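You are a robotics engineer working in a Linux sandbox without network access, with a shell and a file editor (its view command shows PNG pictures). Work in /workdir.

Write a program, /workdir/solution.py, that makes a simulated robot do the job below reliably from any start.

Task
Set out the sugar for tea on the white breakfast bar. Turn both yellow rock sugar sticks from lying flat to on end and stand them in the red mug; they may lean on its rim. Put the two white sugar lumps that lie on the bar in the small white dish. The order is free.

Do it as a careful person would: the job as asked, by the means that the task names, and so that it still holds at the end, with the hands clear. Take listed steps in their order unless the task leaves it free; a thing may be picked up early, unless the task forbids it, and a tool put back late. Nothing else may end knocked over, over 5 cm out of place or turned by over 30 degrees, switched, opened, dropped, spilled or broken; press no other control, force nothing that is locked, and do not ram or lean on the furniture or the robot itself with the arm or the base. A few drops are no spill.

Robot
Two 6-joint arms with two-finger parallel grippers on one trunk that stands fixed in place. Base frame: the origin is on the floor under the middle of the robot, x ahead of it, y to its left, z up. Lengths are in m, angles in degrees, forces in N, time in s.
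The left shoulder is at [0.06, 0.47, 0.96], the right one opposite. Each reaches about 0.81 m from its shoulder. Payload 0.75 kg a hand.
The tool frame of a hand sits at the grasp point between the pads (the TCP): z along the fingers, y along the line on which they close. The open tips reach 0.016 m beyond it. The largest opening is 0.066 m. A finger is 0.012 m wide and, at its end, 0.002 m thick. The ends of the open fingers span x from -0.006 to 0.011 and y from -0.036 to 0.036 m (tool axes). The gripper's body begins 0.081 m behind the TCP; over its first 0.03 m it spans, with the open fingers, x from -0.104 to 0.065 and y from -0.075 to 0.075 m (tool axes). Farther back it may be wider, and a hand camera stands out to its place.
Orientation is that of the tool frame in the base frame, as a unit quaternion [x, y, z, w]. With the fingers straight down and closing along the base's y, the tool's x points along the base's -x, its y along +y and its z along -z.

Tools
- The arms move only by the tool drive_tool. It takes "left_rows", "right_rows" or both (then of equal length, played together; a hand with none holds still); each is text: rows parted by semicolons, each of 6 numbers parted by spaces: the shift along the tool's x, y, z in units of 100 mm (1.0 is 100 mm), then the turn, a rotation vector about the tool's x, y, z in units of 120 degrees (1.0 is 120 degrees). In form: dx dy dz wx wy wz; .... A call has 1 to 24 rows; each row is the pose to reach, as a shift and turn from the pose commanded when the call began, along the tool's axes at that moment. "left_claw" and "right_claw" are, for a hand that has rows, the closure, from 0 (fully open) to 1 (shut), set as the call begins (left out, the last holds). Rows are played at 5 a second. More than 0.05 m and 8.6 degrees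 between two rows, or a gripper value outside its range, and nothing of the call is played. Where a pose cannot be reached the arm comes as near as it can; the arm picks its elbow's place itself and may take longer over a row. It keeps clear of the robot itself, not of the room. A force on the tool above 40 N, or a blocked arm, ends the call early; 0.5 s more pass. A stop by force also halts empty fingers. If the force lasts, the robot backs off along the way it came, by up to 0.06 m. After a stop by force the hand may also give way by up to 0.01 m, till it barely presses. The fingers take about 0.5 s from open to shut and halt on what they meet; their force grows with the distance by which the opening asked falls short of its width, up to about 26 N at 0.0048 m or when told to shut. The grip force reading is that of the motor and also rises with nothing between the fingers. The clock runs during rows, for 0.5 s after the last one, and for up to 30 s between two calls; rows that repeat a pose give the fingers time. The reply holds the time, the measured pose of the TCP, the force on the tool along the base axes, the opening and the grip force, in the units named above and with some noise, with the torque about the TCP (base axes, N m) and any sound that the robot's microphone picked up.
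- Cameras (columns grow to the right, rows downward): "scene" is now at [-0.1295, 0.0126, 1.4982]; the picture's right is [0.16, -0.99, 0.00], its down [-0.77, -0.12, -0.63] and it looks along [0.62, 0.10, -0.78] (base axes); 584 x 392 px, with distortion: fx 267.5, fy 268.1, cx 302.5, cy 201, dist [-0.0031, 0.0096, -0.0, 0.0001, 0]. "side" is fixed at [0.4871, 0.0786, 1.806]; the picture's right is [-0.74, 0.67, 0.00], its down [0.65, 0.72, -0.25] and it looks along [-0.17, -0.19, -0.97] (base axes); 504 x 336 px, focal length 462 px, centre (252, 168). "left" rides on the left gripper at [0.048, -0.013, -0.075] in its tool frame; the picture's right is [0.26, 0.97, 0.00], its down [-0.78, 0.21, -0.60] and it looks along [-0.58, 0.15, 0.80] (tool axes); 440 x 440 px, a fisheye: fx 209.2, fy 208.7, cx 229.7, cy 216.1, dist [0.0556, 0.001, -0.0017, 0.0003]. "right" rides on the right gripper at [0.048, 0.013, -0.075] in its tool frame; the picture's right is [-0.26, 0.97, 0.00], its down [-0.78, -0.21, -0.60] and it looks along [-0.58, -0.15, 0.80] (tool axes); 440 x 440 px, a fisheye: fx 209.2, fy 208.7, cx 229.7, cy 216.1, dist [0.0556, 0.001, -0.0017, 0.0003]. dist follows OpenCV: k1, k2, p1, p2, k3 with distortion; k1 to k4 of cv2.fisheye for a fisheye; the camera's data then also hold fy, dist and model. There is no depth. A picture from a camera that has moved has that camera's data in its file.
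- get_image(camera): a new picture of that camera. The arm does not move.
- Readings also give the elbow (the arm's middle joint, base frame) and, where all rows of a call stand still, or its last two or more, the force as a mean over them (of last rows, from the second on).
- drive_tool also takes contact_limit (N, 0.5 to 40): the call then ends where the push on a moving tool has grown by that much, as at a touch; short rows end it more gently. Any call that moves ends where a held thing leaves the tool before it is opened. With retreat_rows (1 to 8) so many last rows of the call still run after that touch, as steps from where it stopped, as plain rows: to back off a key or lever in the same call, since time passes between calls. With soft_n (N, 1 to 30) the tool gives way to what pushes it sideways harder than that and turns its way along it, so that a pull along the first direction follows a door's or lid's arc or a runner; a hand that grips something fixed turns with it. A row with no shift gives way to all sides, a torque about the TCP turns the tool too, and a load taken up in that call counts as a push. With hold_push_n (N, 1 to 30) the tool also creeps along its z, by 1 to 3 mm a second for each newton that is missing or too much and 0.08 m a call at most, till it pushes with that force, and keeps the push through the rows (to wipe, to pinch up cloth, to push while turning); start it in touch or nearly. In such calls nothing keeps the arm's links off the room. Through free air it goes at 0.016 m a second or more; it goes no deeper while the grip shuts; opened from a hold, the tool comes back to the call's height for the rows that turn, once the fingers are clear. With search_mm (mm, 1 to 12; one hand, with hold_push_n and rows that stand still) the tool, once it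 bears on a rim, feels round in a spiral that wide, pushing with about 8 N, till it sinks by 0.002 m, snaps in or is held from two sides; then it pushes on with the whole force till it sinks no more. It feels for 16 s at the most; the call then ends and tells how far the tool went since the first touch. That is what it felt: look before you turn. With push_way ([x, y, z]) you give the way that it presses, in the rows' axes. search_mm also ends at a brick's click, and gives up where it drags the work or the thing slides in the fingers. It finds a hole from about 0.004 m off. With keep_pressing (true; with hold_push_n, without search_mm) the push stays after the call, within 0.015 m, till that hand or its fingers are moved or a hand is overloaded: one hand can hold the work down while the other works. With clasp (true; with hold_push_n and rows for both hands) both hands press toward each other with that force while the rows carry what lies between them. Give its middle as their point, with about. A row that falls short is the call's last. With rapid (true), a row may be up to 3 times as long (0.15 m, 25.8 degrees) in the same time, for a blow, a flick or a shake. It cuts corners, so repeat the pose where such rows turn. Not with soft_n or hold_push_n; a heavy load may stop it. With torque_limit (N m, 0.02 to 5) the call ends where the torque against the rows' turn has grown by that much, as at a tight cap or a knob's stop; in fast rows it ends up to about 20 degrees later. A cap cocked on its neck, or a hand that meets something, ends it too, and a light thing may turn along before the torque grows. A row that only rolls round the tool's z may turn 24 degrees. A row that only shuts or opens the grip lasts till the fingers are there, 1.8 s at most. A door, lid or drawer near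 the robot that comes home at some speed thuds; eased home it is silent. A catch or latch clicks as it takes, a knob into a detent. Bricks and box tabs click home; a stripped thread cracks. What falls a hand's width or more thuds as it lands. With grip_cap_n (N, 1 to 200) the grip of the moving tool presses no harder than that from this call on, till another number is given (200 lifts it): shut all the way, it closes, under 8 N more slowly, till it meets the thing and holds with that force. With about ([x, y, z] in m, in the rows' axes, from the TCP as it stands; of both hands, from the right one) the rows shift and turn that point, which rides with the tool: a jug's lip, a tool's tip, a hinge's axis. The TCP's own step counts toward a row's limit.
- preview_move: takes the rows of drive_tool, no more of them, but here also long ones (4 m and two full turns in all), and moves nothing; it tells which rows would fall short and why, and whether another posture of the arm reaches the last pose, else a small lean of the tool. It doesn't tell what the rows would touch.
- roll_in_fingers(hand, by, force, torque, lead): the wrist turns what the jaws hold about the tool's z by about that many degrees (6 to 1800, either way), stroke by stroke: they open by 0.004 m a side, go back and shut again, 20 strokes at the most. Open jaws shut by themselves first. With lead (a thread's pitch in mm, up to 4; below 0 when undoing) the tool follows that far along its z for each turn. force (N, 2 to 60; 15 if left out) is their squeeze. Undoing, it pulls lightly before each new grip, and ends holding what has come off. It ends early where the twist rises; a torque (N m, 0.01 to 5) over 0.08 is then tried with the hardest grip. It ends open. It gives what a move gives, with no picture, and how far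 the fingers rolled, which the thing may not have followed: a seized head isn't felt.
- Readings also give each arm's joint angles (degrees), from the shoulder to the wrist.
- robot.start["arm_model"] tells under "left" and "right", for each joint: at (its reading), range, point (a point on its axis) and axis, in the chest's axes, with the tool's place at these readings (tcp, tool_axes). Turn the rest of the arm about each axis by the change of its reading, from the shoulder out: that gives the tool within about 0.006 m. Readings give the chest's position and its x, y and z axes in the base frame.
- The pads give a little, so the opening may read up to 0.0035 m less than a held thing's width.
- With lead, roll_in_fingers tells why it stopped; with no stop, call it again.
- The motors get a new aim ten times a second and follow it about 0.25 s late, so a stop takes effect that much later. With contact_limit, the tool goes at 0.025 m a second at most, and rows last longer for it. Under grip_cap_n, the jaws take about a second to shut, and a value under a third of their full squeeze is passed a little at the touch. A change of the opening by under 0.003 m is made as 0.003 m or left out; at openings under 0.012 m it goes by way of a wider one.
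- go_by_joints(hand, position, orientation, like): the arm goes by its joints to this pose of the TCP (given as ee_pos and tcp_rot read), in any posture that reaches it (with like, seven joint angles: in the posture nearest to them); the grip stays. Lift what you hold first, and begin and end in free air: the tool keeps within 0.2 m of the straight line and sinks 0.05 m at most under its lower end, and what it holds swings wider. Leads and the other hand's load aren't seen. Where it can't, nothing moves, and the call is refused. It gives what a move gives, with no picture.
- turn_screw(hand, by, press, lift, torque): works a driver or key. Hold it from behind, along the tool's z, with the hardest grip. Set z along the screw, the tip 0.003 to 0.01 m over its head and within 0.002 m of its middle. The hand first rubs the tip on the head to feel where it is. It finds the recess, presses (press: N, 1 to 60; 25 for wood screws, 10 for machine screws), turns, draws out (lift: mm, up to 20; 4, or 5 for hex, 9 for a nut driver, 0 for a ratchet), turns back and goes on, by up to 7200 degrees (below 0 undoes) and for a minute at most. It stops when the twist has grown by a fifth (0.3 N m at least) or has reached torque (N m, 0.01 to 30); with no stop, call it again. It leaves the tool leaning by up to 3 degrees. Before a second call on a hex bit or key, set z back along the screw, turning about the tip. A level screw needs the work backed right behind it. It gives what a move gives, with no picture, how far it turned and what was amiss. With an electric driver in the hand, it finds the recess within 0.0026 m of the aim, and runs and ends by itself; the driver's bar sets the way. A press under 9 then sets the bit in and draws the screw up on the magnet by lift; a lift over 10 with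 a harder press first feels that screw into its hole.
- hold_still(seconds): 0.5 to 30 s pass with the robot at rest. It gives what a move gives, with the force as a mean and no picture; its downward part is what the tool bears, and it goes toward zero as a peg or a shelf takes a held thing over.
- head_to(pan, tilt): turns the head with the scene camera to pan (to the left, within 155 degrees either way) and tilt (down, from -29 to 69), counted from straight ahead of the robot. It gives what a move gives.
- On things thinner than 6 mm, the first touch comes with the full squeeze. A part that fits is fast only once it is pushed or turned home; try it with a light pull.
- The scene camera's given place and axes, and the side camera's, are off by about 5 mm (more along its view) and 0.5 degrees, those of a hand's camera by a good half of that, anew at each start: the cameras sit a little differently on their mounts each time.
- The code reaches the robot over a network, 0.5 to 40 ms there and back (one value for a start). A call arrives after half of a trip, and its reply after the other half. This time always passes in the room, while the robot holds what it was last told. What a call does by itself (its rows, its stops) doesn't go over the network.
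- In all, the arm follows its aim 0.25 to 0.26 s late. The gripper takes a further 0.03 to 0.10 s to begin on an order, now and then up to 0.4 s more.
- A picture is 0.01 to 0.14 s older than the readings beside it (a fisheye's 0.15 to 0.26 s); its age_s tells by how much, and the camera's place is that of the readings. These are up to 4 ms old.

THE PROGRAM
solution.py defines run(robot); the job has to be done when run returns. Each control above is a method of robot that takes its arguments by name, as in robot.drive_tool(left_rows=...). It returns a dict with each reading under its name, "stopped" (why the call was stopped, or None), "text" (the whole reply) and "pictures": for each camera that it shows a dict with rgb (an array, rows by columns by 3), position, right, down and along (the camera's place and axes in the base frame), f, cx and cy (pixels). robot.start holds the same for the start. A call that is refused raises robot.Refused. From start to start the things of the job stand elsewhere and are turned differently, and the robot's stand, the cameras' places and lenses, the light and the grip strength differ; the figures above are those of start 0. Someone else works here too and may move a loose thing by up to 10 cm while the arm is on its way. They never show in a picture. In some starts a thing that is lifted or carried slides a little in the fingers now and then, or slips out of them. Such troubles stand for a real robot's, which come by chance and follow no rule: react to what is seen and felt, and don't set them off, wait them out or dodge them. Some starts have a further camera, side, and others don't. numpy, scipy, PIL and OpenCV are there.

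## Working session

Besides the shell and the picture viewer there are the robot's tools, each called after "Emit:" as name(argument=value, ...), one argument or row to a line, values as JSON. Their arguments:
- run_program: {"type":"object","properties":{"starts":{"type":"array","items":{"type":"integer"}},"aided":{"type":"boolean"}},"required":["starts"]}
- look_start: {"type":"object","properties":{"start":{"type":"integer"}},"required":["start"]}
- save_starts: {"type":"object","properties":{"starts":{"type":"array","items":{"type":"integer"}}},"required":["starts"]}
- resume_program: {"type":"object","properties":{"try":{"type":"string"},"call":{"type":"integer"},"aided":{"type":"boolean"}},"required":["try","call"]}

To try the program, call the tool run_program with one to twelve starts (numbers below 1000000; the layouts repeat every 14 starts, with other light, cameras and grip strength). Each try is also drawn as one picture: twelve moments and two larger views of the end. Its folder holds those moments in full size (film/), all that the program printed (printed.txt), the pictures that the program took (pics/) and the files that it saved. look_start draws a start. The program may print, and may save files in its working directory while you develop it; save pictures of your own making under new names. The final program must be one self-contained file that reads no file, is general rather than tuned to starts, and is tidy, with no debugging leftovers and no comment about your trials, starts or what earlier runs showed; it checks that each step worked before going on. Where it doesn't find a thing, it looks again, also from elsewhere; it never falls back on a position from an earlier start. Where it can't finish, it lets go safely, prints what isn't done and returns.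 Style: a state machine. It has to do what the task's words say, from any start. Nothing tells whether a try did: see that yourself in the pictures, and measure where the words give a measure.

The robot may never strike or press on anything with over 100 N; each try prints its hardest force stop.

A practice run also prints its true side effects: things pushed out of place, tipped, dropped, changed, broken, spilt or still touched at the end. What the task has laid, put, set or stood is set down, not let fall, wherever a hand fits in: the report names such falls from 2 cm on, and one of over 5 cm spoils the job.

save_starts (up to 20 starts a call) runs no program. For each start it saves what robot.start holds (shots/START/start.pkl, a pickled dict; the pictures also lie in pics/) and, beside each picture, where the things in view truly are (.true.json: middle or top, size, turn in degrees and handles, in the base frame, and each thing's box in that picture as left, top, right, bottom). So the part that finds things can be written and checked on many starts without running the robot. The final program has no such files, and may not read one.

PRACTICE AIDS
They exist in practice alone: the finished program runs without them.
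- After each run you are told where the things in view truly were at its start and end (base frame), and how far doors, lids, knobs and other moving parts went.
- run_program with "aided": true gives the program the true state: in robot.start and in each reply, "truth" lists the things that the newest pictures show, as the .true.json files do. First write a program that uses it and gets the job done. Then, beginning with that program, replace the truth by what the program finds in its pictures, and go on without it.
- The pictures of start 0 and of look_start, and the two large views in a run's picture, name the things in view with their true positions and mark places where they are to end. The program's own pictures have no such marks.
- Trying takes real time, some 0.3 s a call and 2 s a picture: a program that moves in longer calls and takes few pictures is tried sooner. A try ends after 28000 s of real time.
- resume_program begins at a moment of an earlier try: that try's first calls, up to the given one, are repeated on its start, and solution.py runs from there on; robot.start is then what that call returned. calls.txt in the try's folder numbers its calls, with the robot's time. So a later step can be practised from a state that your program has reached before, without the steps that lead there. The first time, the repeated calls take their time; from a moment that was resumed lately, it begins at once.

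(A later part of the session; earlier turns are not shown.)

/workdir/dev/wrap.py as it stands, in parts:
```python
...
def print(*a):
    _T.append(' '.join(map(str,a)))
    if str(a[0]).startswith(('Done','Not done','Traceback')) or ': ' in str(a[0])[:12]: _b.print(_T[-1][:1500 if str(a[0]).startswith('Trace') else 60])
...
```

View /tmp/m.png

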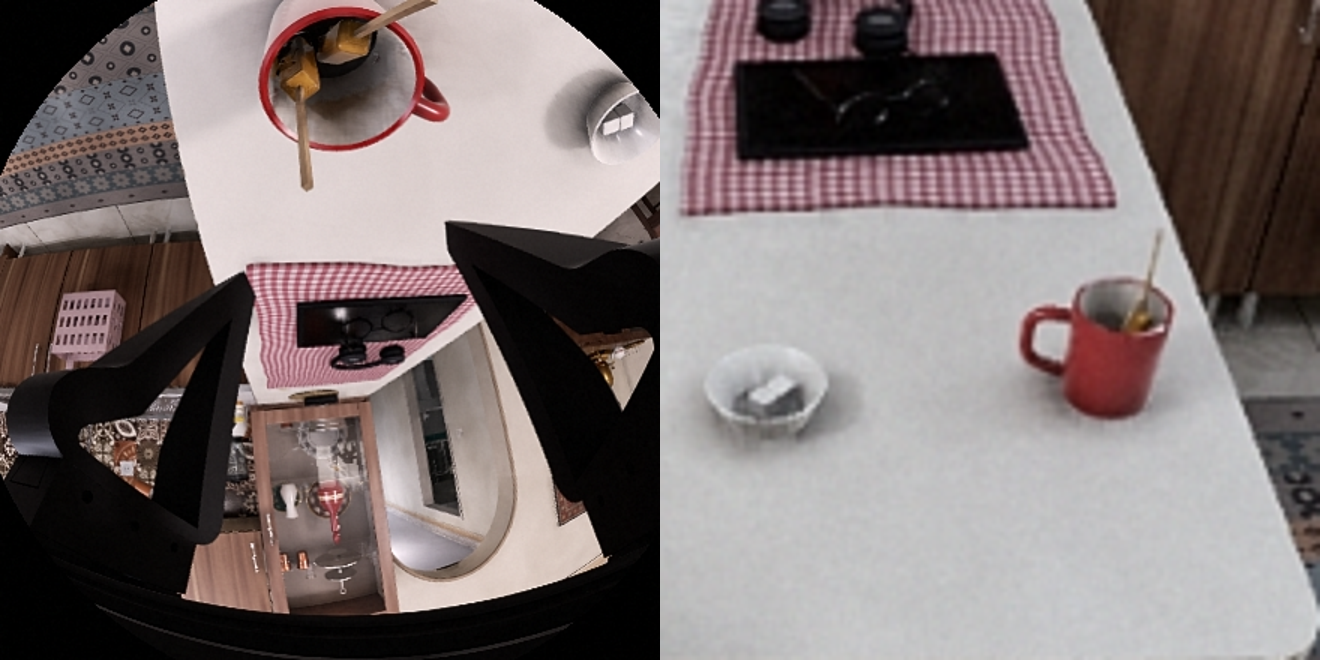

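```bash
cd /workdir && cmp solution.py old/final_028.py && echo "identical to tested build" && wc -l solution.py && python3 -c "import ast;ast.parse(open('solution.py').read());print('parses')" && grep -nE "^\s*(import|from) " solution.py; echo '--- file/truth use:'; grep -nE "\bopen\(|pickle|np\.load|imread|imwrite|\.save\(|truth|json" solution.py; echo '--- runs:'; ls runs | tail -3
```

```text
identical to tested build
2087 solution.py
parses
7:import copy
8:import itertools
9:from contextlib import suppress
10:from dataclasses import dataclass, replace
11:from functools import partial
13:import cv2
14:import numpy as np
15:from scipy.optimize import least_squares
16:from scipy.spatial.transform import Rotation
--- file/truth use:
--- runs:
029_start889067
029_start891178
029_start902289
```

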